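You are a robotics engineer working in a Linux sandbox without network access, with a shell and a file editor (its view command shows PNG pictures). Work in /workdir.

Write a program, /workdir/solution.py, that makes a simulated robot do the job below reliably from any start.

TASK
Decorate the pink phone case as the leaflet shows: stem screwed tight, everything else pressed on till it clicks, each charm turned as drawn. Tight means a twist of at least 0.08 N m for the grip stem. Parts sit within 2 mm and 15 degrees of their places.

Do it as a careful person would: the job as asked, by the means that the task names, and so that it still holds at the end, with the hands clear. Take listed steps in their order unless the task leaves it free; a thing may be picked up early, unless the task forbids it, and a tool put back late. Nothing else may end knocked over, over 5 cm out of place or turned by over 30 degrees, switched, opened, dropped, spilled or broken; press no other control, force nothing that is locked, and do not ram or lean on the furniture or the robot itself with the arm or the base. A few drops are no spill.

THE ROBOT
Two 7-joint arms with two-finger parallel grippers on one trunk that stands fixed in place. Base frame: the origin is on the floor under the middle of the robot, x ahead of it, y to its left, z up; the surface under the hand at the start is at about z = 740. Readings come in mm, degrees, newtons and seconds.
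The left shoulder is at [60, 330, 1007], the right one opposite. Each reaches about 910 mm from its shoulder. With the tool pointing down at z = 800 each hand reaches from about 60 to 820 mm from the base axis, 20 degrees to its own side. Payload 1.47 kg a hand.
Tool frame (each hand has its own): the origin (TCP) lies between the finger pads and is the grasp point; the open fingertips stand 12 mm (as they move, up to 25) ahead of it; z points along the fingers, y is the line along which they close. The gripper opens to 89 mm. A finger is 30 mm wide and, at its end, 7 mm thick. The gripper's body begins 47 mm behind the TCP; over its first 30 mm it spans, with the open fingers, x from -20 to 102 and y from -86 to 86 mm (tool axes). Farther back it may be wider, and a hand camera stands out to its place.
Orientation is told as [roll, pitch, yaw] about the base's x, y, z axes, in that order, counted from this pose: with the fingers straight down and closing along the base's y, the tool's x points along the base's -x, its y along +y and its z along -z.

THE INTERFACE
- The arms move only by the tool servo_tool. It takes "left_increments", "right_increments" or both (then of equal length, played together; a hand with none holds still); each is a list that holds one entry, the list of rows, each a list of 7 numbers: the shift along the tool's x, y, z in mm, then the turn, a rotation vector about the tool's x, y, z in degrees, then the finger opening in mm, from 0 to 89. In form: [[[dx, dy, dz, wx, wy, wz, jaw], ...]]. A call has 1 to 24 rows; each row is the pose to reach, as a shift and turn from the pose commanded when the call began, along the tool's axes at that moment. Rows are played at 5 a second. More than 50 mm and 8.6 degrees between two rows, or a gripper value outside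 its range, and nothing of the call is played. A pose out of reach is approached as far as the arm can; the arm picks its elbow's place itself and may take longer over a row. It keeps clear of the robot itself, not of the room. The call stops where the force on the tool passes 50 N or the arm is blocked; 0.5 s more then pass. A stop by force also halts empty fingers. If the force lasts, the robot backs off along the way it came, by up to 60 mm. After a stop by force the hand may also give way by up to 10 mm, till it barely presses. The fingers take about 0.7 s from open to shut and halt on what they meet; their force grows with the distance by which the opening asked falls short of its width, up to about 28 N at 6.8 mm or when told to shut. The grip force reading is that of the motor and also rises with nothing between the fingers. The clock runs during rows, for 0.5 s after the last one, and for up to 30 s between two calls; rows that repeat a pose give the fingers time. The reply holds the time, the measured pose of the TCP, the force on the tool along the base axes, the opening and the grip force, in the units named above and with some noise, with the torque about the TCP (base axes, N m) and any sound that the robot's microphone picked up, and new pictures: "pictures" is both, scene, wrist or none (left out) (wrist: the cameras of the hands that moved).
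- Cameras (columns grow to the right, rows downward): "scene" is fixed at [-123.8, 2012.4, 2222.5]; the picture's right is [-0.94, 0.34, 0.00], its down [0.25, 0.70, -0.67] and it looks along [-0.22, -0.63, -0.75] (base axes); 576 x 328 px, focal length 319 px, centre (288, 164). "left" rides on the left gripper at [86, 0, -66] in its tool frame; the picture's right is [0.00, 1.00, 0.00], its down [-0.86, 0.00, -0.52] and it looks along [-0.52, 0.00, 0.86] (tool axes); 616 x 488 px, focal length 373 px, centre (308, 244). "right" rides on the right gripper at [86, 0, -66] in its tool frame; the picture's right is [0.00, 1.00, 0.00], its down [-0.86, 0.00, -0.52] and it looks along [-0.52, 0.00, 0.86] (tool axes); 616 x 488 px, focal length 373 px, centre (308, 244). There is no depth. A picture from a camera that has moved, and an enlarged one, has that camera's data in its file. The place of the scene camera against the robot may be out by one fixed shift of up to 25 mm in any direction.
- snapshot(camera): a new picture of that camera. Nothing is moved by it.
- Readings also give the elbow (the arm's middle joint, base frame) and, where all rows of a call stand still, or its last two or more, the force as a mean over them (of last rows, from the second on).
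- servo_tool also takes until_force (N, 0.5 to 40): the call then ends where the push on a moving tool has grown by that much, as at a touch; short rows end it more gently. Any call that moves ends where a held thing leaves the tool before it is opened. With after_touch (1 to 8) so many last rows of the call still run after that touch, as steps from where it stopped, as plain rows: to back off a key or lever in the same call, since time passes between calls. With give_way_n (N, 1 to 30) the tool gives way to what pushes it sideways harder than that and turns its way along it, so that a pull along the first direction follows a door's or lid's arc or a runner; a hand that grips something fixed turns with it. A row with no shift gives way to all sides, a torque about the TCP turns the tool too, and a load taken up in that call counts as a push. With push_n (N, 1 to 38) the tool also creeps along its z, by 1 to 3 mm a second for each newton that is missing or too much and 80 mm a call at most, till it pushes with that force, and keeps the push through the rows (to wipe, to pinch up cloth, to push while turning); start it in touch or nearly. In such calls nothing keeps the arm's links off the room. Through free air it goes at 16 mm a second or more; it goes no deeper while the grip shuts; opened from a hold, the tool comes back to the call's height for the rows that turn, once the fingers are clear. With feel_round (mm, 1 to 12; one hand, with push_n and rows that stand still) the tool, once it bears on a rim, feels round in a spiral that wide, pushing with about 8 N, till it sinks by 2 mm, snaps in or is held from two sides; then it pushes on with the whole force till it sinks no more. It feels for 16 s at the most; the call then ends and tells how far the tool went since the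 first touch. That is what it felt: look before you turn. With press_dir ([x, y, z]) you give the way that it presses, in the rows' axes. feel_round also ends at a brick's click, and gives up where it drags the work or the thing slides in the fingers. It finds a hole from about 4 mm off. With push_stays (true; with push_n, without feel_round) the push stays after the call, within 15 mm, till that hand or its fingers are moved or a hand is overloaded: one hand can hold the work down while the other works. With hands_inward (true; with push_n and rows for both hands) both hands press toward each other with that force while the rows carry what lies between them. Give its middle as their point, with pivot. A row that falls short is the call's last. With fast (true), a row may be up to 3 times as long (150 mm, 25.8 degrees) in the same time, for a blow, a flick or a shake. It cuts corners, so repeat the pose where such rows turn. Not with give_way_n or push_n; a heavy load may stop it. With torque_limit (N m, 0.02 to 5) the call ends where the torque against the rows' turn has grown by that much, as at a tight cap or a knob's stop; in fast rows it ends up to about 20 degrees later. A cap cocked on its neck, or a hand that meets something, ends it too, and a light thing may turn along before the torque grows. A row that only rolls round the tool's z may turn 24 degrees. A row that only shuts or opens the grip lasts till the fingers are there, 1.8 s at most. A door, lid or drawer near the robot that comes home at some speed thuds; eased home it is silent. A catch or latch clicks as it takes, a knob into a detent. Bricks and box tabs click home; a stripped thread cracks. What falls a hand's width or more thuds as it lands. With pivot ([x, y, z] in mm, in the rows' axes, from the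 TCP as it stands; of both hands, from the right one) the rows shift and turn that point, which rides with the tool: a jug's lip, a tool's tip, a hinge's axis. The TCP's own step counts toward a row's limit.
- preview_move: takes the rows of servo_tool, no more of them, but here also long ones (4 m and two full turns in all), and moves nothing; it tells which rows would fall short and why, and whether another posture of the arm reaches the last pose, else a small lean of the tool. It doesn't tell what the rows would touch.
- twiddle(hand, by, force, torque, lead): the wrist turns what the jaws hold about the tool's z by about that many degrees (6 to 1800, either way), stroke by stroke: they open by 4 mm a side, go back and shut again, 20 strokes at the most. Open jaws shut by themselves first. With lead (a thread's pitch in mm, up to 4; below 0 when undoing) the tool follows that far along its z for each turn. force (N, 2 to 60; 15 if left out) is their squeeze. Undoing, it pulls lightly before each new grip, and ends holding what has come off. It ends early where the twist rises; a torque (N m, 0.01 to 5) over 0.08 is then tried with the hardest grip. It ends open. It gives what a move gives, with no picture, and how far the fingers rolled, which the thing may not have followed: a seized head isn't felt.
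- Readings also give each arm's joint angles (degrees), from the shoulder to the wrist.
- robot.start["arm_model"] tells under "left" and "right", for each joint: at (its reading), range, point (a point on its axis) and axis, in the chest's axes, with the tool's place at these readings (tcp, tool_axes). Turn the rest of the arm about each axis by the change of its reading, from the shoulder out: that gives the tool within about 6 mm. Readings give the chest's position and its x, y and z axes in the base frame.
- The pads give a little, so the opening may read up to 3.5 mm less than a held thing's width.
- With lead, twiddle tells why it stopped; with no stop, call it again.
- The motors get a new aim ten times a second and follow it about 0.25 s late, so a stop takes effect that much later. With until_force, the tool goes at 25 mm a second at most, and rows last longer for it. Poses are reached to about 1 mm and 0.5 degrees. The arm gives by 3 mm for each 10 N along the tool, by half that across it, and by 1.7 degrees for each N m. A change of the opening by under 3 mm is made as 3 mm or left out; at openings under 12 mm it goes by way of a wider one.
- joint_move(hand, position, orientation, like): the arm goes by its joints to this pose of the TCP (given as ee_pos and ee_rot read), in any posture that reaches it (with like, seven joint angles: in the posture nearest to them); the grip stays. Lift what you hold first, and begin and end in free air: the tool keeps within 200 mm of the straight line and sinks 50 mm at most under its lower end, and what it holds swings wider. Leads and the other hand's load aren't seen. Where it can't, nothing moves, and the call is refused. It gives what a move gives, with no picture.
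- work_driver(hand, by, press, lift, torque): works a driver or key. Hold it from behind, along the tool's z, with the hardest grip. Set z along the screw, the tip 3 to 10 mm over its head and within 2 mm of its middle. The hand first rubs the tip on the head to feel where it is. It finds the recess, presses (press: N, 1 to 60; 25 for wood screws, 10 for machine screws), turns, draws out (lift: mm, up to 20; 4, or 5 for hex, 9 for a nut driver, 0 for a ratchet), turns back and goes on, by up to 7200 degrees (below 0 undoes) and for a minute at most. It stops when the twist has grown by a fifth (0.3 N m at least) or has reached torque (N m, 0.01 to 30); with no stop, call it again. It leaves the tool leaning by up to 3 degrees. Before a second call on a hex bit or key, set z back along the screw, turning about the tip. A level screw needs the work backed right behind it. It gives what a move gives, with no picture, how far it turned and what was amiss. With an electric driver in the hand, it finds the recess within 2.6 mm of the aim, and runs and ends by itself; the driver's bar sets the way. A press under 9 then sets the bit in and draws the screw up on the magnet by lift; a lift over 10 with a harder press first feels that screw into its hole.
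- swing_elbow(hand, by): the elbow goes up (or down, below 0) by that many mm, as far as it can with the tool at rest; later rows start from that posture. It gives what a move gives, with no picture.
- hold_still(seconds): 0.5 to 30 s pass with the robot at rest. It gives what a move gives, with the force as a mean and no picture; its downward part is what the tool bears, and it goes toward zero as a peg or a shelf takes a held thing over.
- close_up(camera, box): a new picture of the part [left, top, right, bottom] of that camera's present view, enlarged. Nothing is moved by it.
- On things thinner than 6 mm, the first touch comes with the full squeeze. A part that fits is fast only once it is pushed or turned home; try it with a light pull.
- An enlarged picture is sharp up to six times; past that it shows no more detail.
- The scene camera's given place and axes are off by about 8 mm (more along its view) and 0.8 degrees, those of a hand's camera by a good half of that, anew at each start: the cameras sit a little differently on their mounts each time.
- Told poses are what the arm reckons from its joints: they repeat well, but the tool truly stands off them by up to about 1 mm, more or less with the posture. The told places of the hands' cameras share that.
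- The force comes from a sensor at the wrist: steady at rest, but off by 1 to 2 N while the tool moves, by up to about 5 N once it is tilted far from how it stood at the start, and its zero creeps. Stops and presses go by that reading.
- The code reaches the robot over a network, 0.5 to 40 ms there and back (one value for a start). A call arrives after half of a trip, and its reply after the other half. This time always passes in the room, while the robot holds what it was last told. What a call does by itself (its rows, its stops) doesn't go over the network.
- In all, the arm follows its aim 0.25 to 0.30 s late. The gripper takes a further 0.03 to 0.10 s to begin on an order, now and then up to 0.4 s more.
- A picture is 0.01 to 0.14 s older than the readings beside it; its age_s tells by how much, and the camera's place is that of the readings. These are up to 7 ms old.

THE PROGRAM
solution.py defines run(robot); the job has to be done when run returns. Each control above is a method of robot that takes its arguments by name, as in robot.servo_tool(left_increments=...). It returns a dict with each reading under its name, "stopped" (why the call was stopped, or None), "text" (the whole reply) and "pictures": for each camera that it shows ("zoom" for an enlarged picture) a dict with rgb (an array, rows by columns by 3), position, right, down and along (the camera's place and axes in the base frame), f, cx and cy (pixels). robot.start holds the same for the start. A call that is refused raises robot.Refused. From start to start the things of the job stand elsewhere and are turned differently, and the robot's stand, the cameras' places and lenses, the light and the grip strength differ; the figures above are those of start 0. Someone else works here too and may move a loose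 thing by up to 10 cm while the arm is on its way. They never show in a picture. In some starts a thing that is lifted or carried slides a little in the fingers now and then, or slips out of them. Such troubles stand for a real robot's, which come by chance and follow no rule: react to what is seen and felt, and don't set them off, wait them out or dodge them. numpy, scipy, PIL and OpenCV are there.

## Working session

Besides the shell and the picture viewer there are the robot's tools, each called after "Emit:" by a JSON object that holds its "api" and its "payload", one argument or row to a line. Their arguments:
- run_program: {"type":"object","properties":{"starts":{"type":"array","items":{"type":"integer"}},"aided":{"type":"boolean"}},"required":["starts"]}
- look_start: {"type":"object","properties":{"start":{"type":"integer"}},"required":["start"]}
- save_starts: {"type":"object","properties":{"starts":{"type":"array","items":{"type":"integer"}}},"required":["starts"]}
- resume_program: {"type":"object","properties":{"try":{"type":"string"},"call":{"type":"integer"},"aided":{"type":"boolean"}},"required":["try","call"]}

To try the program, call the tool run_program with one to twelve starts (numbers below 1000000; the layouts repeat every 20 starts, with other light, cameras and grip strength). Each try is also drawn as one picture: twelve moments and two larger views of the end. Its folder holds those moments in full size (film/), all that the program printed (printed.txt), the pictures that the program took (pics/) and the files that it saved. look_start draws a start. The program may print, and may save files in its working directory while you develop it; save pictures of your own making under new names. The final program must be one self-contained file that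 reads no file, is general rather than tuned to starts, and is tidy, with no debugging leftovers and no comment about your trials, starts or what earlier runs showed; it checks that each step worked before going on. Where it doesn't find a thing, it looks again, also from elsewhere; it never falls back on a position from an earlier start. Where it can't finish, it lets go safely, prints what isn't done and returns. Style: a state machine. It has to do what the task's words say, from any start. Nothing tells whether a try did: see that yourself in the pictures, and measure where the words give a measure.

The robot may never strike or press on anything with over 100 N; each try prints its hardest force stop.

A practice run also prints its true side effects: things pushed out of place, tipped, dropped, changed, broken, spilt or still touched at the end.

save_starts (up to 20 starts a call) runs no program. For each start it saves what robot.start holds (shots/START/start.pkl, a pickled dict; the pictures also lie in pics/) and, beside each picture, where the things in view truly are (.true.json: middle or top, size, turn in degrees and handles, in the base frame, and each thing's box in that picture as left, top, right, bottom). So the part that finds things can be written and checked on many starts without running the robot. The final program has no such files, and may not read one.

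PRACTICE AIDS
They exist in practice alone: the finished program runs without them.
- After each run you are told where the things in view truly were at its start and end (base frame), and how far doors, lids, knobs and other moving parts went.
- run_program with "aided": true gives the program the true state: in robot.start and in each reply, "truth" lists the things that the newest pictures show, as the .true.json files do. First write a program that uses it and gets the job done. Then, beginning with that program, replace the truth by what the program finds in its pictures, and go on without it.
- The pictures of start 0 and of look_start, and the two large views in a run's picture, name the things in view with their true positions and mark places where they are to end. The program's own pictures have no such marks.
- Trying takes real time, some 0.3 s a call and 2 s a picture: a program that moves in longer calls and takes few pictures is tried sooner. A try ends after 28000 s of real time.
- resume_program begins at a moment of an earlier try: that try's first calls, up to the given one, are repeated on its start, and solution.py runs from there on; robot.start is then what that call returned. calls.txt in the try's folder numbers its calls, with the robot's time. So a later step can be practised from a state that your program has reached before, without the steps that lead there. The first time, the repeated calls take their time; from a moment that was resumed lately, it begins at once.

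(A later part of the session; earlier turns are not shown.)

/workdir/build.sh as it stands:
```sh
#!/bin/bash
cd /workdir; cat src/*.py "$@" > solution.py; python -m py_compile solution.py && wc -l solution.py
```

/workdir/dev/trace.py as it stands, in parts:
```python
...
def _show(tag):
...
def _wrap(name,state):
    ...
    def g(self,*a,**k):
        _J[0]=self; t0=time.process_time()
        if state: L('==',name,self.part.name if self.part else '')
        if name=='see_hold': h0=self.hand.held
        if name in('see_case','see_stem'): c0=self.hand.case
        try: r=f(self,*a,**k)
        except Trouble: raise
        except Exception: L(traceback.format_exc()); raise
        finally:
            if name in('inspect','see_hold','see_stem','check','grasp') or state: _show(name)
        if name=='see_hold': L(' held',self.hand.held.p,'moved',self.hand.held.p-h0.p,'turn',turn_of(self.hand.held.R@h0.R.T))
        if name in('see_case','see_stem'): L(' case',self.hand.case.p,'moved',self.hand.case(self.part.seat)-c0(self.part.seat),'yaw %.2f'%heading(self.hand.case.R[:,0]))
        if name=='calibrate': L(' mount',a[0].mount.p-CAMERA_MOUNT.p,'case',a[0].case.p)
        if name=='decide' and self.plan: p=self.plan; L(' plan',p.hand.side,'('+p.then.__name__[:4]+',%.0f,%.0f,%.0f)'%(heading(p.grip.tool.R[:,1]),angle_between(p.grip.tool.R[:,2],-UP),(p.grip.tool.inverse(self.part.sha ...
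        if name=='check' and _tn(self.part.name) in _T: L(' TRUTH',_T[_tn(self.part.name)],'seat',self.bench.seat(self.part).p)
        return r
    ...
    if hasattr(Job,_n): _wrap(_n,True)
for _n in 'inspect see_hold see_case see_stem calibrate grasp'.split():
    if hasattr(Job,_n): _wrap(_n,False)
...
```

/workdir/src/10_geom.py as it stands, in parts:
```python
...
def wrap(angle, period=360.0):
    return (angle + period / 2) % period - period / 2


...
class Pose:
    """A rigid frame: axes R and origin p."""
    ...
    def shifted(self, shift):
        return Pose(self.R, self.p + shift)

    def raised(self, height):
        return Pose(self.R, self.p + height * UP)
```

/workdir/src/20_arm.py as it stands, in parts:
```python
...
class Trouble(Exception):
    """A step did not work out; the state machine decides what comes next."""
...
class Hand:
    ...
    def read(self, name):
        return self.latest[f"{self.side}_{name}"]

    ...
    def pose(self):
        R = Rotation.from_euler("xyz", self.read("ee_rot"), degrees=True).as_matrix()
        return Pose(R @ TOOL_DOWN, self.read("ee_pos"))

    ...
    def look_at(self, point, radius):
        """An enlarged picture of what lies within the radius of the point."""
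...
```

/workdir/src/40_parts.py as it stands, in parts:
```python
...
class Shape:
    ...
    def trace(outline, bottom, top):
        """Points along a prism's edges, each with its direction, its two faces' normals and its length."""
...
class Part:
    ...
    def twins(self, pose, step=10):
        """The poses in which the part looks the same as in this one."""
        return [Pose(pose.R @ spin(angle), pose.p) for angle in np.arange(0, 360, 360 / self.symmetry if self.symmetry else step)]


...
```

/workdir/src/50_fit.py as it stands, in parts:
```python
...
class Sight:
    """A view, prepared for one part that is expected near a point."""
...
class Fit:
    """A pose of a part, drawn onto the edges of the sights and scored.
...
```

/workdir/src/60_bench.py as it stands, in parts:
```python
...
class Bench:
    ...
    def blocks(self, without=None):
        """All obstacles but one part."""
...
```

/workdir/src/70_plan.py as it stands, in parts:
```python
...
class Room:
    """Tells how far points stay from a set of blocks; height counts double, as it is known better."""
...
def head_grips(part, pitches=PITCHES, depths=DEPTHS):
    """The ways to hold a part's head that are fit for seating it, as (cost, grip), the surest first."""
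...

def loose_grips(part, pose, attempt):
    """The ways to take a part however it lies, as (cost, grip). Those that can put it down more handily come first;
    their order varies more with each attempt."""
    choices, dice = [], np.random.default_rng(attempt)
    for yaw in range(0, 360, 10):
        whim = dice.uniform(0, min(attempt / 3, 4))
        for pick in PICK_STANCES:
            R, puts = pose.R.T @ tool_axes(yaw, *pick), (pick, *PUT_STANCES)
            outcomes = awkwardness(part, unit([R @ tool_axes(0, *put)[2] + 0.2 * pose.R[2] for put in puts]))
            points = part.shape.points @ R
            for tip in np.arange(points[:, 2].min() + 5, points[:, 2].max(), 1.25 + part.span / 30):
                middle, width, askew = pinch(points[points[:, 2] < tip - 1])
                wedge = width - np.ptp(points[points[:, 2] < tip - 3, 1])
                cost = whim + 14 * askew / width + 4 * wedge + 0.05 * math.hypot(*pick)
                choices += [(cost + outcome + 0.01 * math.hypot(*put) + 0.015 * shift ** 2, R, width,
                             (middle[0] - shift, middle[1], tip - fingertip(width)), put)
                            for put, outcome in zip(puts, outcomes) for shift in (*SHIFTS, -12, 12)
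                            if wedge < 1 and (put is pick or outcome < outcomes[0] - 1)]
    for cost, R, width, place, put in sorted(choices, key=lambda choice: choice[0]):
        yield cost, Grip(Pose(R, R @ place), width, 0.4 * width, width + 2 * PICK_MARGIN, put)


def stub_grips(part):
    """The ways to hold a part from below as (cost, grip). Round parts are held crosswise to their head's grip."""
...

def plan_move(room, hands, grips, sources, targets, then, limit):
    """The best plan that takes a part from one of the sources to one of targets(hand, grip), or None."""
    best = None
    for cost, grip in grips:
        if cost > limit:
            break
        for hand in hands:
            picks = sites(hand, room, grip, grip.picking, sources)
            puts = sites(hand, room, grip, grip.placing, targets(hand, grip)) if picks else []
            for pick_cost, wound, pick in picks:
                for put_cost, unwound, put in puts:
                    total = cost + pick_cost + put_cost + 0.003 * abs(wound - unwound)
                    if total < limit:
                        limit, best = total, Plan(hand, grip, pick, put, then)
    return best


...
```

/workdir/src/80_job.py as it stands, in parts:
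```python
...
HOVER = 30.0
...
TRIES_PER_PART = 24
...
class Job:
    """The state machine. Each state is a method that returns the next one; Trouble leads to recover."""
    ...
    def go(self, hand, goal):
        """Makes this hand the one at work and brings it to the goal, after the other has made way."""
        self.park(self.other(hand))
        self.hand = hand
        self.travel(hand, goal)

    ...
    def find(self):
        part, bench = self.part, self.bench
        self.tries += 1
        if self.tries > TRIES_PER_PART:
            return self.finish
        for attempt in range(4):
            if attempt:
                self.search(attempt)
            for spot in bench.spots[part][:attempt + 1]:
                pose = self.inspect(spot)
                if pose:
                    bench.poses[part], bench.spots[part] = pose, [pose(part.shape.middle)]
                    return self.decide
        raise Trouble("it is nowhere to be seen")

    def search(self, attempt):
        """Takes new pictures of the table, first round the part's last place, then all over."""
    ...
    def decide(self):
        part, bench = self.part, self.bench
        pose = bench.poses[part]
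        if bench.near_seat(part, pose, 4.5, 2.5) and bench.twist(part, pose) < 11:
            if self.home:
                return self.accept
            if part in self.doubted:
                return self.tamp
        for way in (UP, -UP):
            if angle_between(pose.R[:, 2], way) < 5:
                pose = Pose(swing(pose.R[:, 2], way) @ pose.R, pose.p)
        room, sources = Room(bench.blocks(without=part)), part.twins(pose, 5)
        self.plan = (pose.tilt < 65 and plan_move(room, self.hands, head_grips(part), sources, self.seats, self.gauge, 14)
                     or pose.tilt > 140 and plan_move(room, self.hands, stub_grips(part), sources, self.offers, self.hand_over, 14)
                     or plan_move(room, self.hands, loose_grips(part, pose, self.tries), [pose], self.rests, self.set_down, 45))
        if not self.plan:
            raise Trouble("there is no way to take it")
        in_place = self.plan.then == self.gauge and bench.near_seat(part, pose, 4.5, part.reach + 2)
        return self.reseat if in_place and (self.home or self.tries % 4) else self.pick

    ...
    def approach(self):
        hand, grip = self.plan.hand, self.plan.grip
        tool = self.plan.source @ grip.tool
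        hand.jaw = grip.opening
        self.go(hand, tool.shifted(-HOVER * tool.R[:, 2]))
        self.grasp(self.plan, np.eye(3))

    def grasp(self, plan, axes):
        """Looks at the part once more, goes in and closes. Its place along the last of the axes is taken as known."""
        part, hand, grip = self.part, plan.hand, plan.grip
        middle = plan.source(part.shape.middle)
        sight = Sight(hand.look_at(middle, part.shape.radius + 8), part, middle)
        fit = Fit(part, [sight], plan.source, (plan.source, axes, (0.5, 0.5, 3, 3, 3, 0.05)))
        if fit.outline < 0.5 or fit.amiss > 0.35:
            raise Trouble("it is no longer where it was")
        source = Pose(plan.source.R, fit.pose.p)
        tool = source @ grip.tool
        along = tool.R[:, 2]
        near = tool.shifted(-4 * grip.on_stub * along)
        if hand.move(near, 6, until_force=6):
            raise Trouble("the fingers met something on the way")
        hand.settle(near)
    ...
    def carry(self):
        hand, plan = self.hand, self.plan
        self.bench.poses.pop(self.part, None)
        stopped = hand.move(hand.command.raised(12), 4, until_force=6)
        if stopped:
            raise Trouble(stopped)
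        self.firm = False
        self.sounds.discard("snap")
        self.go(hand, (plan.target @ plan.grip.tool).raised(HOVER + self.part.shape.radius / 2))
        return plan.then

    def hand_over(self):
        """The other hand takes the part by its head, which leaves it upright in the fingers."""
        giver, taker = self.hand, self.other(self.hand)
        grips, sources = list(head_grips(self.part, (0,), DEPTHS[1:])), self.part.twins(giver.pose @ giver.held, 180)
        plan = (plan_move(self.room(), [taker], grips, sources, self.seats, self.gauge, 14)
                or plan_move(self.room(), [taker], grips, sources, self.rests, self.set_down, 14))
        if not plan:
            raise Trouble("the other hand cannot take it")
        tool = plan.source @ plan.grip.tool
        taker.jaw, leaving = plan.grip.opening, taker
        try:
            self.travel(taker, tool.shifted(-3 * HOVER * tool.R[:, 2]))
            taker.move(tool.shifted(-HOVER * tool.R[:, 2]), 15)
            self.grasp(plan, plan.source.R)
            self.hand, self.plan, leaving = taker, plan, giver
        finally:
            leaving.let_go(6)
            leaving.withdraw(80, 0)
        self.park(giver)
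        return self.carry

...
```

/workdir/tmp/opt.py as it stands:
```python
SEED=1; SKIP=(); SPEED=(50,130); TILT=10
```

```bash
cd /workdir; ls runs/031_start3/f*stem_grasp* | tr '\n' ' '; awk '$1>420 && $1<470' runs/031_start3/trace.txt | cut -c1-200
```

```text
runs/031_start3/f047_stem_grasp.jpg runs/031_start3/f073_stem_grasp.jpg runs/031_start3/f095_stem_grasp.jpg runs/031_start3/f123_stem_grasp.jpg runs/031_start3/f128_stem_grasp.jpg runs/031_start3/f141_stem_grasp.jpg runs/031_start3/f154_stem_grasp.jpg runs/031_start3/f186_stem_grasp.jpg runs/031_start3/f191_stem_grasp.jpg runs/031_start3/f204_stem_grasp.jpg runs/031_start3/f220_stem_grasp.jpg runs/031_start3/f258_stem_grasp.jpg runs/031_start3/f264_stem_grasp.jpg runs/031_start3/f277_stem_grasp.jpg runs/031_start3/f291_stem_grasp.jpg runs/031_start3/f324_stem_grasp.jpg runs/031_start3/f333_stem_grasp.jpg  420.4    #238 r [ 339.8 -399.7 1019.7] w260 E-4 F [-0.5  0.  -0.1] gap 88.5
 423.6    #239 l [244.7  97.4 840.1] w237 E-71 F [ 0.3 -0.1  0.4] gap 88.8
 424.8    #241 l [244.7  97.4 840. ] w237 E-44 F [ 0.2 -0.2  0.3] gap 88.8 left hand out of reach, approached as far as the arm can: row 1
 426.6    #242 l [241.7 -20.  838.8] w250 E-11 F [ 0.2 -0.4  0.4] gap 88.8
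 430.6    #244 l [216.5  29.5 839.7] w308 E-39 F [ 0.4 -0.4  0.2] gap 88.8
 432.5    #246 l [316.5 -32.8 838.3] w300 E27 F [ 0.2 -0.3  0.2] gap 88.8
 432.5  fit inspect [289.49  40.69 757.46] tilt 178.9 yaw 177.0 score 191 out 0.84 amiss 0.02 err [-0.4 -0.3 -0.5] T180
 432.5 == decide stem
 432.5  plan right (hand,90,180,0) w 8.0 pick [361.  99.   1.] put [363. 100.   1.] cpu 0.1
 432.5 == pick stem
 438.4    #248 l [ 340.2  400.3 1020.6] w260 E38 F [ 0.5 -0.7  0.1] gap 88.8
 439.5    #249 l [ 339.8  400.1 1019.8] w260 E-2 F [ 0.4 -0.6  0.2] gap 88.8
 443.3    #250 r [288.   39.9 812.5] w99 E121 F [-0.5 -0.1  0.2] gap 14.3
 444.3    #251 r [289.2  40.3 812.5] w99 E121 F [-0.4 -0.1 -0.2] gap 14.3
 446.2    #253 r [290.7  37.8 786.2] w99 E129 F [-0.7 -0.3  0.1] gap 14.3
 447.2    #254 r [290.6  37.7 786.3] w99 E129 F [-0.6  0.1  0.2] gap 14.3
 448.2    #255 r [290.7  39.  786.2] w99 E129 F [-0.4 -0.1  0. ] gap 14.3
 449.2    #256 r [290.6  39.  786.3] w99 E129 F [-0.6  0.   0. ] gap 14.3
 451.1    #257 r [291.   38.6 781.8] w99 E132 F [-0.7  0.1  0.3] gap 14.3 stopped in row 7 (right hand): UF
 452.5    #258 r [291.   38.6 781.8] w99 E132 F [-0.5  0.1  0. ] gap 7.6
 452.5  fit grasp [290.54  38.45 757.45] tilt 179.5 yaw -22.8 score 23 out 0.80 amiss 0.08 err [ 0.6 -2.6 -0.5] T180
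 452.5 == carry stem
 453.9    #259 r [290.6  38.6 793.6] w99 E129 F [-0.7 -0.2 -0.3] gap 7.6
 455.1    #260 r [290.7  39.1 794.1] w99 E55 F [-0.7 -0.4  0.1] gap 7.6 right hand out of reach, approached as far as the arm can: row 1
 460.4    #261 r [410.2  35.7 931.6] w94 E77 F [-1.6  2.5 -2.3] gap 7.6
 460.4 == hand_over stem
 464.1    #262 l [411.8 179.  931.3] w176 E-24 F [-3.2 -1.5  2.7] gap 33.6
 465.6    #263 l [410.5 118.8 931.7] w176 E-18 F [-3.  -1.5  2.9] gap 33.6
 465.6  fit grasp [410.79  60.8  931.52] tilt 90.4 yaw 0.1 score -426 out 0.16 amiss 1.14 err [-2.2 -0.2 -3.5] T90
 467.1    #265 l [410.6 119.  931.7] w176 E-17 F [-2.9 -1.5  2.9] gap 45.6
```

```bash
cd /workdir; ls runs/031_start18/film runs/031_start18/pics | head -30; cat dev/plans.py; cat dev/lib.py; cat tmp/plan_t.py
```

```text
runs/031_start18/film:
00_0s.png
01_36s.png
02_64s.png
03_106s.png
04_154s.png
05_214s.png
06_270s.png
07_377s.png
08_519s.png
09_679s.png
10_755s.png
11_855s.png

runs/031_start18/pics:
000_left.json
000_left.png
000_right.json
000_right.png
000_scene.json
000_scene.png
002_left.json
002_left.png
004_right.json
004_right.png
006_left.json
006_left.png
009_right.json
009_right.png
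014_left.json
exec(open('/workdir/dev/lib.py').read())
import json
for n in range(int(sys.argv[1]),20,int(sys.argv[2])):
    class Rb:
        start=pickle.load(open(f'/workdir/shots/{n}/start.pkl','rb')); Refused=ValueError
    T={}
    for f in glob.glob(f'/workdir/shots/{n}/pics/*.true.json'): T.update({t['name']:t for t in json.load(open(f))['things']})
    J=Job(Rb); c=T['charm case']['centre']; case=Pose(spin(-90),[c[0],c[1],769]); B=J.bench=Bench(case,J.parts)
    B.trays=[Block.box(Pose(spin(-90),[c[0],c[1]+s*175,752]),TRAY_SIZE) for s in(1,-1)]
    B.spares=[np.array(T[k]['centre']) for k in('oval charm','pentagon charm') if k in T]
    P={}
    for p in J.parts:
        t=T.get(tn(p.name))
        if t and t['tilt']<3: R=spin(t['yaw']); P[p]=Pose(R,np.array(t['centre'])-R@p.shape.middle); B.spots[p]=[np.array(t['centre'])]
    line='%2d'%n
    for p in J.parts:
        if p in P:
            J.part=p; B.poses[p]=P[p]; J.plan=None
            try: J.decide()
            except Trouble: pass
            q=J.plan
            if not q: line+=' %s:NONE'%p.name[:3]
            else:
                m=q.grip.tool.inverse(np.array([0,0,p.waist])); room=Room(B.blocks(without=p))
                line+=' %s:%s%s,%d,%d,%.1f'%(p.name[:3],q.hand.side[0],'' if q.then==J.gauge else 'SET',q.grip.stance[0],round(m[0]),fingertip(q.grip.width)-m[2])
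                line+='/%.0f'%min(9,room(q.source(q.grip.picking)))
        B.seated.append(p)
    print(line,flush=True)
import pickle,glob,time,sys
for _f in sorted(glob.glob('/workdir/src/*.py')): exec(compile(open(_f).read(),_f,'exec'))
np.set_printoptions(suppress=True,linewidth=200,precision=2)
def V(d,mount=CAMERA_MOUNT): return View(d,Pose(d['R'],d['p']),mount)
def mont(ims,cols,w=308):
    ims=[cv2.resize(i,(w,int(w*488/616)),interpolation=cv2.INTER_AREA) for i in ims]
    while len(ims)%cols: ims.append(ims[0]*0)
    return np.vstack([np.hstack(ims[i:i+cols]) for i in range(0,len(ims),cols)])
def save(im,name='a'): cv2.imwrite(f'/workdir/tmp/{name}.png',np.ascontiguousarray(im[...,::-1]))
PARTS={p.name:p for p in leaflet_parts()}
TN={'stem':'grip stem','guard':'camera guard','disc':'grip disc'}
tn=lambda n: TN.get(n,n+' charm')
def overlay(view,part,pose,txt='',im=None):
    im=np.clip(view.rgb*1.3,0,255).astype(np.uint8) if im is None else im
    if pose is not None:
        pts,ac,ln,outer=part.shape.visible(pose.inverse(view.camera.p))
        for u,o in zip(view.project(pose(pts)),outer): cv2.circle(im,tuple(int(x*16) for x in u),36,(0,255,0) if o else (255,0,255),-1,16,4)
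    cv2.putText(im,txt,(5,30),0,0.9,(255,255,255),2); return im
exec(open('/workdir/dev/lib.py').read())
from scipy.spatial import ConvexHull
class Rb:
    start=pickle.load(open('/workdir/shots/0/start.pkl','rb')); Refused=ValueError
J=Job(Rb); case=Pose(spin(-90),[488,20,769]); J.bench=Bench(case,J.parts)
J.bench.trays=[Block.box(Pose(spin(-90),[488,20+s*175,752]),TRAY_SIZE) for s in(1,-1)]
def stable(part):
    pts=part.shape.corners; com=part.shape.bulk.mean(0); h=ConvexHull(pts); out=[]
    for eq,sim in zip(h.equations,h.simplices):
        n=eq[:3]; q=com-(n@com+eq[3])*n; A=pts[sim].T
        w=np.linalg.lstsq(np.vstack([A,np.ones(3)]),np.r_[q,1],rcond=None)[0]
        if w.min()>-1e-6:
            t=angle_between(-n,UP); hh=-(n@com+eq[3])
            if not any(abs(t-a)<4 and abs(hh-b)<0.3 for a,b,_ in out): out.append((t,hh,swing(n,-UP)))
    return out
rng=np.random.default_rng(int(sys.argv[1]))
for part in J.parts:
    J.part=part
    for t,hh,R in stable(part):
        if t<5: continue
        line='%-8s T%3.0f h%.1f:'%(part.name,t,hh)
        for k in range(4):
            R2=spin(rng.uniform(0,360))@R; c=part.shape.corners@R2.T
            xy=np.array([[330,0],[488,20+62+(-c[:,1].min())],[488-104-c[:,0].max(),40],[470,20-95]][k])
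            J.bench.poses={part:Pose(R2,[*xy,740-c[:,2].min()])}; t0=time.time()
            J.plan=None
            try: J.decide()
            except Trouble: pass
            p=J.plan
            line+=' | '+('%s %s %s lean%d->T%d w%.0f'%(p.hand.side[0],p.then.__name__[:4],p.grip.stance,angle_between((p.source@p.grip.tool).R[:,2],-UP),p.target.tilt,p.grip.width) if p else 'NONE')+' %.0fs'%(time.time()-t0)
        print(line,flush=True)
```

View /workdir/runs/031_start18/film.png

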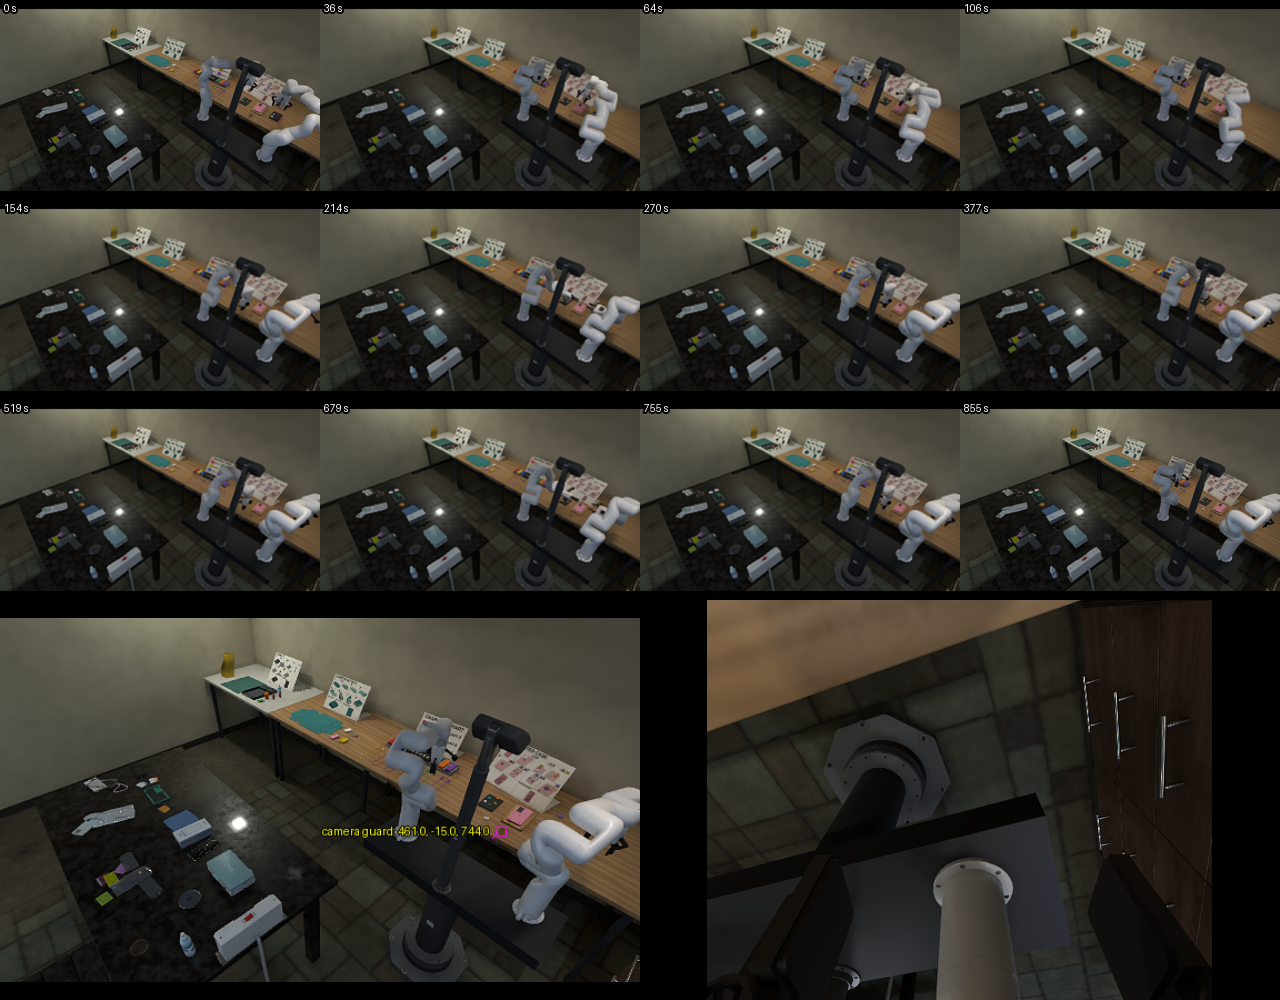

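```bash
cd /workdir; cp -r src bak/src_031
python - <<'E'
import re
def sub(f,a,b):
    s=open(f).read(); assert s.count(a)==1,(f,a,s.count(a)); open(f,'w').write(s.replace(a,b))
P='src/70_plan.py'; J='src/80_job.py'
sub(P,'''def loose_grips(part, pose, attempt):
    """The ways to take a part however it lies, as (cost, grip). Those that can put it down more handily come first;
    their order varies more with each attempt."""
    choices, dice = [], np.random.default_rng(attempt)
    for yaw in range(0, 360, 10):
        whim = dice.uniform(0, min(attempt / 3, 4))
''','''def loose_grips(part, pose):
    """The ways to take a part however it lies, as (cost, grip). Firm ones that can put it down more handily come first."""
    choices = []
    for yaw in range(0, 360, 10):
''')
sub(P,'''                cost = whim + 14 * askew / width + 4 * wedge + 0.05 * math.hypot(*pick)
''','''                oblique = abs(R[2, 1]) * math.hypot(*R[:2, 1])
                cost = 14 * (askew / width + oblique) + 4 * wedge + 0.05 * math.hypot(*pick)
''')
sub(P,'''def plan_move(room, hands, grips, sources, targets, then, limit):
    """The best plan that takes a part from one of the sources to one of targets(hand, grip), or None."""
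    best = None
''','''def plan_move(room, hands, grips, sources, targets, then, limit, attempt=1):
    """The best plan that takes a part from one of the sources to one of targets(hand, grip), or None.
    Each further attempt favours coming from another side."""
    best, variety = None, min(attempt // 3, 3)
''')
sub(P,'''            for pick_cost, wound, pick in picks:
                for put_cost, unwound, put in puts:
                    total = cost + pick_cost + put_cost + 0.003 * abs(wound - unwound)
''','''            for pick_cost, wound, pick in picks:
                habit = variety * abs(wrap(wound - 67 * attempt)) / 180
                for put_cost, unwound, put in puts:
                    total = cost + pick_cost + put_cost + habit + 0.003 * abs(wound - unwound)
''')
sub(J,'''        room, sources = Room(bench.blocks(without=part)), part.twins(pose, 5)
        self.plan = (pose.tilt < 65 and plan_move(room, self.hands, head_grips(part), sources, self.seats, self.gauge, 14)
                     or pose.tilt > 140 and plan_move(room, self.hands, stub_grips(part), sources, self.offers, self.hand_over, 14)
                     or plan_move(room, self.hands, loose_grips(part, pose, self.tries), [pose], self.rests, self.set_down, 45))
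''','''        plan = functools.partial(plan_move, Room(bench.blocks(without=part)), self.hands, attempt=self.tries)
        self.plan = (pose.tilt < 65 and plan(head_grips(part), part.twins(pose, 5), self.seats, self.gauge, 14)
                     or pose.tilt > 140 and plan(stub_grips(part), part.twins(pose, 5), self.offers, self.hand_over, 14)
                     or plan(loose_grips(part, pose), [pose], self.rests, self.set_down, 45))
''')
sub(J,'''        self.go(hand, tool.shifted(-HOVER * tool.R[:, 2]))
        self.grasp(self.plan, np.eye(3))

    def grasp(self, plan, axes):
        """Looks at the part once more, goes in and closes. Its place along the last of the axes is taken as known."""
        part, hand, grip = self.part, plan.hand, plan.grip
        middle = plan.source(part.shape.middle)
        sight = Sight(hand.look_at(middle, part.shape.radius + 8), part, middle)
        fit = Fit(part, [sight], plan.source, (plan.source, axes, (0.5, 0.5, 3, 3, 3, 0.05)))
        if fit.outline < 0.5 or fit.amiss > 0.35:
            raise Trouble("it is no longer where it was")
        source = Pose(plan.source.R, fit.pose.p)
        tool = source @ grip.tool
''','''        self.go(hand, tool.shifted(-HOVER * tool.R[:, 2]))
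        fit = self.see_source(self.plan, np.eye(3))
        if fit.outline < 0.5 or fit.amiss > 0.35:
            raise Trouble("it is no longer where it was")
        self.grasp(self.plan, fit.pose.p)

    def see_source(self, plan, axes):
        """A last look at the part that is to be taken. Its place along the last of the axes is taken as known."""
        part, middle = self.part, plan.source(self.part.shape.middle)
        sight = Sight(plan.hand.look_at(middle, part.shape.radius + 8), part, middle)
        return Fit(part, [sight], plan.source, (plan.source, axes, (0.5, 0.5, 3, 3, 3, 0.05)))

    def grasp(self, plan, place):
        """Goes in and closes on the part at this place."""
        hand, grip, source = plan.hand, plan.grip, Pose(plan.source.R, place)
        tool = source @ grip.tool
''')
sub(J,'''            self.grasp(plan, plan.source.R)
''','''            fit = self.see_source(plan, plan.source.R)
            self.grasp(plan, fit.pose.p if fit.outline > 0.5 else plan.source.p)
''')
sub(J,'''        self.go(hand, (plan.target @ plan.grip.tool).raised(HOVER + self.part.shape.radius / 2))
''','''        hover = 12 if plan.then == self.set_down else HOVER + self.part.shape.radius / 2
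        self.go(hand, (plan.target @ plan.grip.tool).raised(hover))
''')
sub(J,'''                    return self.decide
        raise Trouble("it is nowhere to be seen")
''','''                    return self.decide
        self.tries += TRIES_PER_PART // 4
        raise Trouble("it is nowhere to be seen")
''')
sub('dev/trace.py',"if name in('inspect','see_hold','see_stem','check','grasp') or state: _show(name)","if name in('inspect','see_hold','see_stem','check','see_source') or state: _show(name)")
sub('dev/trace.py',"calibrate grasp'","calibrate see_source'")
E
python tmp/plan_t.py 1
```

```text
stem     T 23 h10.8: | r gaug (0, 0) lean22->T0 w26 0s | l gaug (0, 0) lean22->T0 w26 0s | l gaug (0, 0) lean22->T0 w26 0s | r gaug (0, 0) lean22->T0 w26 0s
stem     T120 h11.8: | l set_ (50, 0) lean14->T174 w26 1s | l set_ (35, 0) lean27->T176 w26 2s | l set_ (50, 0) lean19->T172 w26 2s | l set_ (50, 0) lean14->T174 w26 1s
stem     T 90 h12.7: | r set_ (35, 0) lean14->T40 w26 2s | l set_ (0, 45) lean0->T45 w23 2s | l set_ (0, 45) lean0->T45 w23 2s | r set_ (0, -45) lean0->T45 w8 2s
stem     T180 h11.6: | l hand (0, 0) lean0->T90 w8 0s | l hand (0, 0) lean0->T90 w8 0s | r hand (0, 0) lean0->T90 w8 0s | r hand (0, 0) lean0->T90 w8 0s
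guard    T 90 h15.5: | l set_ (50, 0) lean27->T12 w61 2s | l set_ (35, 0) lean0->T55 w61 2s | l set_ (35, 0) lean0->T55 w61 2s | r set_ (35, 0) lean0->T55 w61 2s
guard    T 90 h30.5: | l set_ (50, 0) lean27->T12 w31 4s | l set_ (50, 0) lean27->T12 w31 5s | l set_ (50, 0) lean27->T12 w31 5s | r set_ (50, 0) lean27->T12 w31 4s
guard    T180 h3.1: | l hand (0, 0) lean0->T90 w25 0s | l set_ (0, 0) lean0->T180 w61 1s | r set_ (0, 0) lean0->T180 w64 1s | r hand (0, 0) lean0->T90 w25 0s
round    T 32 h7.5: | l gaug (0, 0) lean31->T0 w17 0s | l set_ (0, 0) lean0->T31 w18 5s | r gaug (10, 0) lean41->T0 w17 3s | l gaug (0, 0) lean31->T0 w17 0s
round    T 90 h8.4: | l set_ (0, 45) lean0->T45 w8 1s | l set_ (0, 25) lean9->T58 w14 5s | l set_ (0, 45) lean0->T45 w9 2s | l set_ (50, 0) lean0->T40 w17 2s
round    T180 h4.2: | l hand (0, 0) lean0->T90 w5 0s | l hand (0, 0) lean0->T90 w5 0s | r hand (0, 0) lean0->T90 w5 0s | r hand (0, 0) lean0->T90 w5 0s
star     T 32 h7.4: | l gaug (10, 0) lean22->T0 w19 0s | l set_ (0, 0) lean0->T31 w20 2s | l gaug (16, 0) lean17->T0 w19 0s | l gaug (-10, 0) lean22->T0 w19 0s
star     T 25 h7.6: | r gaug (-5, 0) lean20->T0 w19 0s | l set_ (0, 0) lean0->T25 w21 2s | l set_ (-28, 0) lean0->T2 w20 1s | r gaug (-5, 0) lean20->T0 w19 0s
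star     T 90 h8.5: | r set_ (0, 45) lean0->T45 w8 1s | l set_ (50, 0) lean20->T41 w13 3s | l set_ (0, 45) lean0->T45 w8 2s | l set_ (0, 45) lean0->T45 w8 1s
star     T180 h4.2: | l hand (0, 0) lean0->T90 w5 0s | l hand (0, 0) lean0->T90 w5 0s | r hand (0, 0) lean0->T90 w5 0s | r hand (0, 0) lean0->T90 w5 0s
heart    T 46 h7.3: | r set_ (50, 0) lean9->T5 w16 2s | l set_ (-15, 0) lean14->T45 w10 4s | r set_ (50, 0) lean0->T66 w17 5s | r set_ (50, 0) lean9->T5 w16 1s
heart    T 33 h7.6: | r gaug (-5, 0) lean28->T0 w17 0s | l set_ (0, 10) lean9->T33 w19 3s | r set_ (0, -20) lean19->T33 w17 2s | l gaug (-5, 0) lean28->T0 w17 0s
heart    T 34 h6.6: | l gaug (0, 0) lean33->T0 w18 0s | l set_ (0, 10) lean9->T33 w19 3s | l gaug (-23, 0) lean10->T0 w18 0s | r gaug (0, 0) lean33->T0 w18 0s
heart    T 90 h6.7: | l set_ (0, 45) lean0->T45 w8 1s | l set_ (0, 45) lean9->T136 w12 3s | r set_ (0, -45) lean0->T45 w9 1s | r set_ (0, 45) lean0->T134 w9 1s
heart    T 90 h9.3: | l set_ (0, -45) lean19->T45 w8 1s | l set_ (20, 0) lean20->T62 w18 4s | l set_ (20, 0) lean14->T55 w19 2s | l set_ (0, -45) lean19->T44 w8 1s
heart    T180 h4.2: | r hand (0, 0) lean0->T90 w5 0s | l hand (0, 0) lean0->T90 w5 0s | r hand (0, 0) lean0->T90 w5 0s | r hand (0, 0) lean0->T90 w5 0s
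square   T 36 h7.4: | r gaug (0, 0) lean36->T0 w15 0s | l set_ (-15, 0) lean14->T36 w17 2s | l set_ (0, 0) lean0->T36 w15 1s | r gaug (0, 0) lean36->T0 w15 0s
square   T 25 h7.9: | l gaug (5, 0) lean21->T0 w15 0s | l gaug (-16, 0) lean17->T0 w15 0s | r set_ (0, 0) lean0->T25 w21 1s | l gaug (-5, 0) lean21->T0 w15 0s
square   T 90 h7.6: | r set_ (50, 0) lean0->T40 w15 2s | l set_ (50, 0) lean0->T45 w17 2s | r set_ (0, -45) lean19->T44 w8 1s | l set_ (35, 0) lean14->T40 w15 2s
square   T 90 h7.3: | l set_ (0, 45) lean0->T45 w8 1s | l set_ (20, 0) lean14->T55 w15 2s | l set_ (20, 0) lean14->T55 w15 2s | l set_ (0, 45) lean0->T45 w8 2s
square   T180 h4.1: | r hand (0, 0) lean0->T90 w5 0s | l hand (0, 0) lean0->T90 w5 0s | l hand (0, 0) lean0->T90 w5 0s | r hand (0, 0) lean0->T90 w5 0s
triangle T180 h4.2: | l hand (0, 0) lean0->T90 w5 0s | l hand (0, 0) lean0->T90 w5 0s | l hand (0, 0) lean0->T90 w5 0s | r hand (0, 0) lean0->T90 w5 0s
triangle T 48 h6.5: | l set_ (50, 0) lean0->T2 w19 1s | l set_ (0, 0) lean0->T48 w19 2s | r set_ (0, 0) lean0->T48 w19 2s | r set_ (0, 0) lean0->T48 w19 2s
triangle T 90 h5.5: | l set_ (0, 45) lean0->T45 w8 1s | l set_ (0, 0) lean0->T90 w9 3s | r set_ (0, -45) lean0->T45 w8 1s | r set_ (0, -45) lean0->T45 w8 1s
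hexagon  T 34 h7.4: | r gaug (10, 0) lean25->T0 w16 0s | r set_ (-28, 0) lean19->T4 w16 2s | l set_ (35, 0) lean19->T6 w17 2s | r gaug (10, 0) lean25->T0 w16 0s
hexagon  T 90 h8.0: | r set_ (50, 0) lean0->T40 w19 1s | l set_ (0, 45) lean0->T45 w8 1s | l set_ (0, 45) lean0->T45 w8 1s | r set_ (35, 0) lean0->T55 w19 2s
hexagon  T180 h4.2: | r hand (0, 0) lean0->T90 w5 0s | l hand (0, 0) lean0->T90 w5 0s | r hand (0, 0) lean0->T90 w5 0s | r hand (0, 0) lean0->T90 w5 0s
diamond  T 44 h6.7: | r set_ (50, 0) lean9->T9 w12 1s | r set_ (50, 0) lean19->T9 w13 1s | r set_ (0, -10) lean9->T43 w12 2s | l set_ (50, 0) lean9->T9 w13 1s
diamond  T 90 h5.9: | l set_ (0, 45) lean14->T44 w8 1s | l set_ (0, 45) lean14->T44 w8 1s | r set_ (50, 0) lean10->T44 w15 2s | l set_ (0, 45) lean19->T135 w8 1s
diamond  T 90 h6.3: | r set_ (0, 45) lean27->T42 w8 2s | l set_ (50, 0) lean9->T55 w15 3s | l set_ (50, 0) lean9->T58 w17 2s | l set_ (0, -45) lean14->T45 w8 1s
diamond  T180 h4.3: | r hand (0, 0) lean0->T90 w5 0s | l hand (0, 0) lean0->T90 w5 0s | l hand (0, 0) lean0->T90 w5 0s | r hand (0, 0) lean0->T90 w5 0s
disc     T 90 h17.0: | r set_ (50, 0) lean15->T25 w34 2s | l set_ (50, 0) lean19->T38 w34 2s | l set_ (50, 0) lean20->T38 w34 2s | r set_ (50, 0) lean14->T25 w34 2s
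disc     T180 h4.7: | r hand (0, 0) lean0->T90 w34 0s | l hand (0, 0) lean0->T90 w34 0s | r hand (0, 0) lean0->T90 w34 0s | r hand (0, 0) lean0->T90 w34 0s
```

```bash
cd /workdir; ./build.sh; python -c "import solution"; wc -l solution.py
```

```text
1622 solution.py
1622 solution.py
```

Emit:
{"api": "run_program", "payload": {
  "starts": [40,41],
  "aided": false
}}

```text
start 40: the program ran to its end; ended at 591 s after 370 calls; force stops 0; side effects: none; picture: runs/032_start40/film.png
truly, at the start (base frame, mm): star charm middle [499.0, 120.0, 754.0], turned -70.0 degrees; round charm middle [548.0, 120.0, 754.0], turned -90.0 degrees; triangle charm middle [525.0, -231.0, 754.0], turned -115.0 degrees; square charm middle [448.0, 120.0, 754.0], turned -60.0 degrees; heart charm middle [460.0, -225.0, 758.0], turned -121.0 degrees; diamond charm middle [548.0, -180.0, 754.0], turned -120.0 degrees; hexagon charm middle [553.0, 157.0, 758.0], turned -30.0 degrees; camera guard middle [676.0, 164.0, 744.0], turned -61.0 degrees; grip stem middle [448.0, -180.0, 759.0], turned -90.0 degrees; grip disc middle [419.0, -109.0, 745.0], turned -169.0 degrees; oval charm middle [473.0, 170.0, 754.0], turned -65.0 degrees; charm case middle [488.0, -30.0, 762.0], turned -90.0 degrees; pentagon charm middle [499.0, -180.0, 754.0], turned -65.0 degrees; leaflet middle [793.0, -118.0, 873.0], turned -100.0 degrees
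truly, at the end (base frame, mm): star charm middle [554.0, -52.0, 771.0], turned -90.0 degrees; round charm middle [521.0, -52.0, 771.0], turned -107.0 degrees; triangle charm middle [457.0, -6.0, 771.0], turned -89.0 degrees; square charm middle [454.0, -56.0, 771.0], turned -89.0 degrees; heart charm middle [436.0, -31.0, 771.0], turned -89.0 degrees; diamond charm middle [418.0, -6.0, 771.0], turned -90.0 degrees; hexagon charm middle [418.0, -56.0, 771.0], turned -30.0 degrees; camera guard middle [534.0, -12.0, 770.0], turned -90.0 degrees; grip stem middle [483.0, -31.0, 776.0], turned 104.0 degrees; grip disc middle [483.0, -31.0, 787.0], turned -154.0 degrees; purple lead middle [388.0, 465.0, 742.0]; oval charm middle [473.0, 170.0, 754.0], turned -65.0 degrees; pentagon charm middle [499.0, -180.0, 754.0], turned -65.0 degrees; pocket power bank middle [623.0, 495.0, 771.0], turned -90.0 degrees; pocket power bank middle [623.0, 550.0, 771.0], turned -90.0 degrees; pocket power bank middle [623.0, 605.0, 771.0], turned -90.0 degrees
The case is decorated.

start 41: the program ran to its end; ended at 586 s after 380 calls; force stops 0; side effects: none; picture: runs/032_start41/film.png
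truly, at the start (base frame, mm): star charm middle [549.0, 220.0, 754.0], turned -70.0 degrees; round charm middle [609.0, 277.0, 758.0], turned 142.0 degrees; triangle charm middle [575.0, -131.0, 754.0], turned -115.0 degrees; square charm middle [498.0, 220.0, 754.0], turned -60.0 degrees; heart charm middle [523.0, -130.0, 754.0], turned -50.0 degrees; diamond charm middle [612.0, -124.0, 758.0], turned 3.0 degrees; hexagon charm middle [573.0, 270.0, 754.0], turned -75.0 degrees; camera guard middle [436.0, -44.0, 744.0], turned 133.0 degrees; grip stem middle [498.0, -80.0, 759.0], turned -90.0 degrees; grip disc middle [566.0, -199.0, 745.0], turned -154.0 degrees; pentagon charm middle [549.0, -80.0, 754.0], turned -65.0 degrees; charm case middle [538.0, 70.0, 762.0], turned -90.0 degrees; oval charm middle [523.0, 270.0, 754.0], turned -65.0 degrees
truly, at the end (base frame, mm): star charm middle [604.0, 49.0, 771.0], turned -90.0 degrees; round charm middle [571.0, 49.0, 771.0], turned 117.0 degrees; triangle charm middle [507.0, 95.0, 771.0], turned -90.0 degrees; square charm middle [504.0, 45.0, 771.0], turned -90.0 degrees; heart charm middle [486.0, 70.0, 771.0], turned -90.0 degrees; hexagon charm middle [468.0, 45.0, 771.0], turned -90.0 degrees; camera guard middle [584.0, 89.0, 770.0], turned 91.0 degrees; grip stem middle [533.0, 70.0, 776.0], turned 107.0 degrees; grip disc middle [533.0, 70.0, 787.0], turned -135.0 degrees; purple lead middle [438.0, 565.0, 742.0]
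The case is decorated.
```

```bash
cd /workdir; cat > dev/stop.py <<'E'

# ---- dev: stop after a part
_choose=Job.choose
def choose(self):
    if self.part and self.part.name==STOP: return self.finish
    return _choose(self)
Job.choose=choose
E
echo "SEED=2; SKIP=(); SPEED=(50,130); TILT=15; STOP='stem'" > tmp/opt.py; ./build.sh dev/trace.py dev/scramble.py dev/stop.py tmp/opt.py
```

```text
1720 solution.py
```

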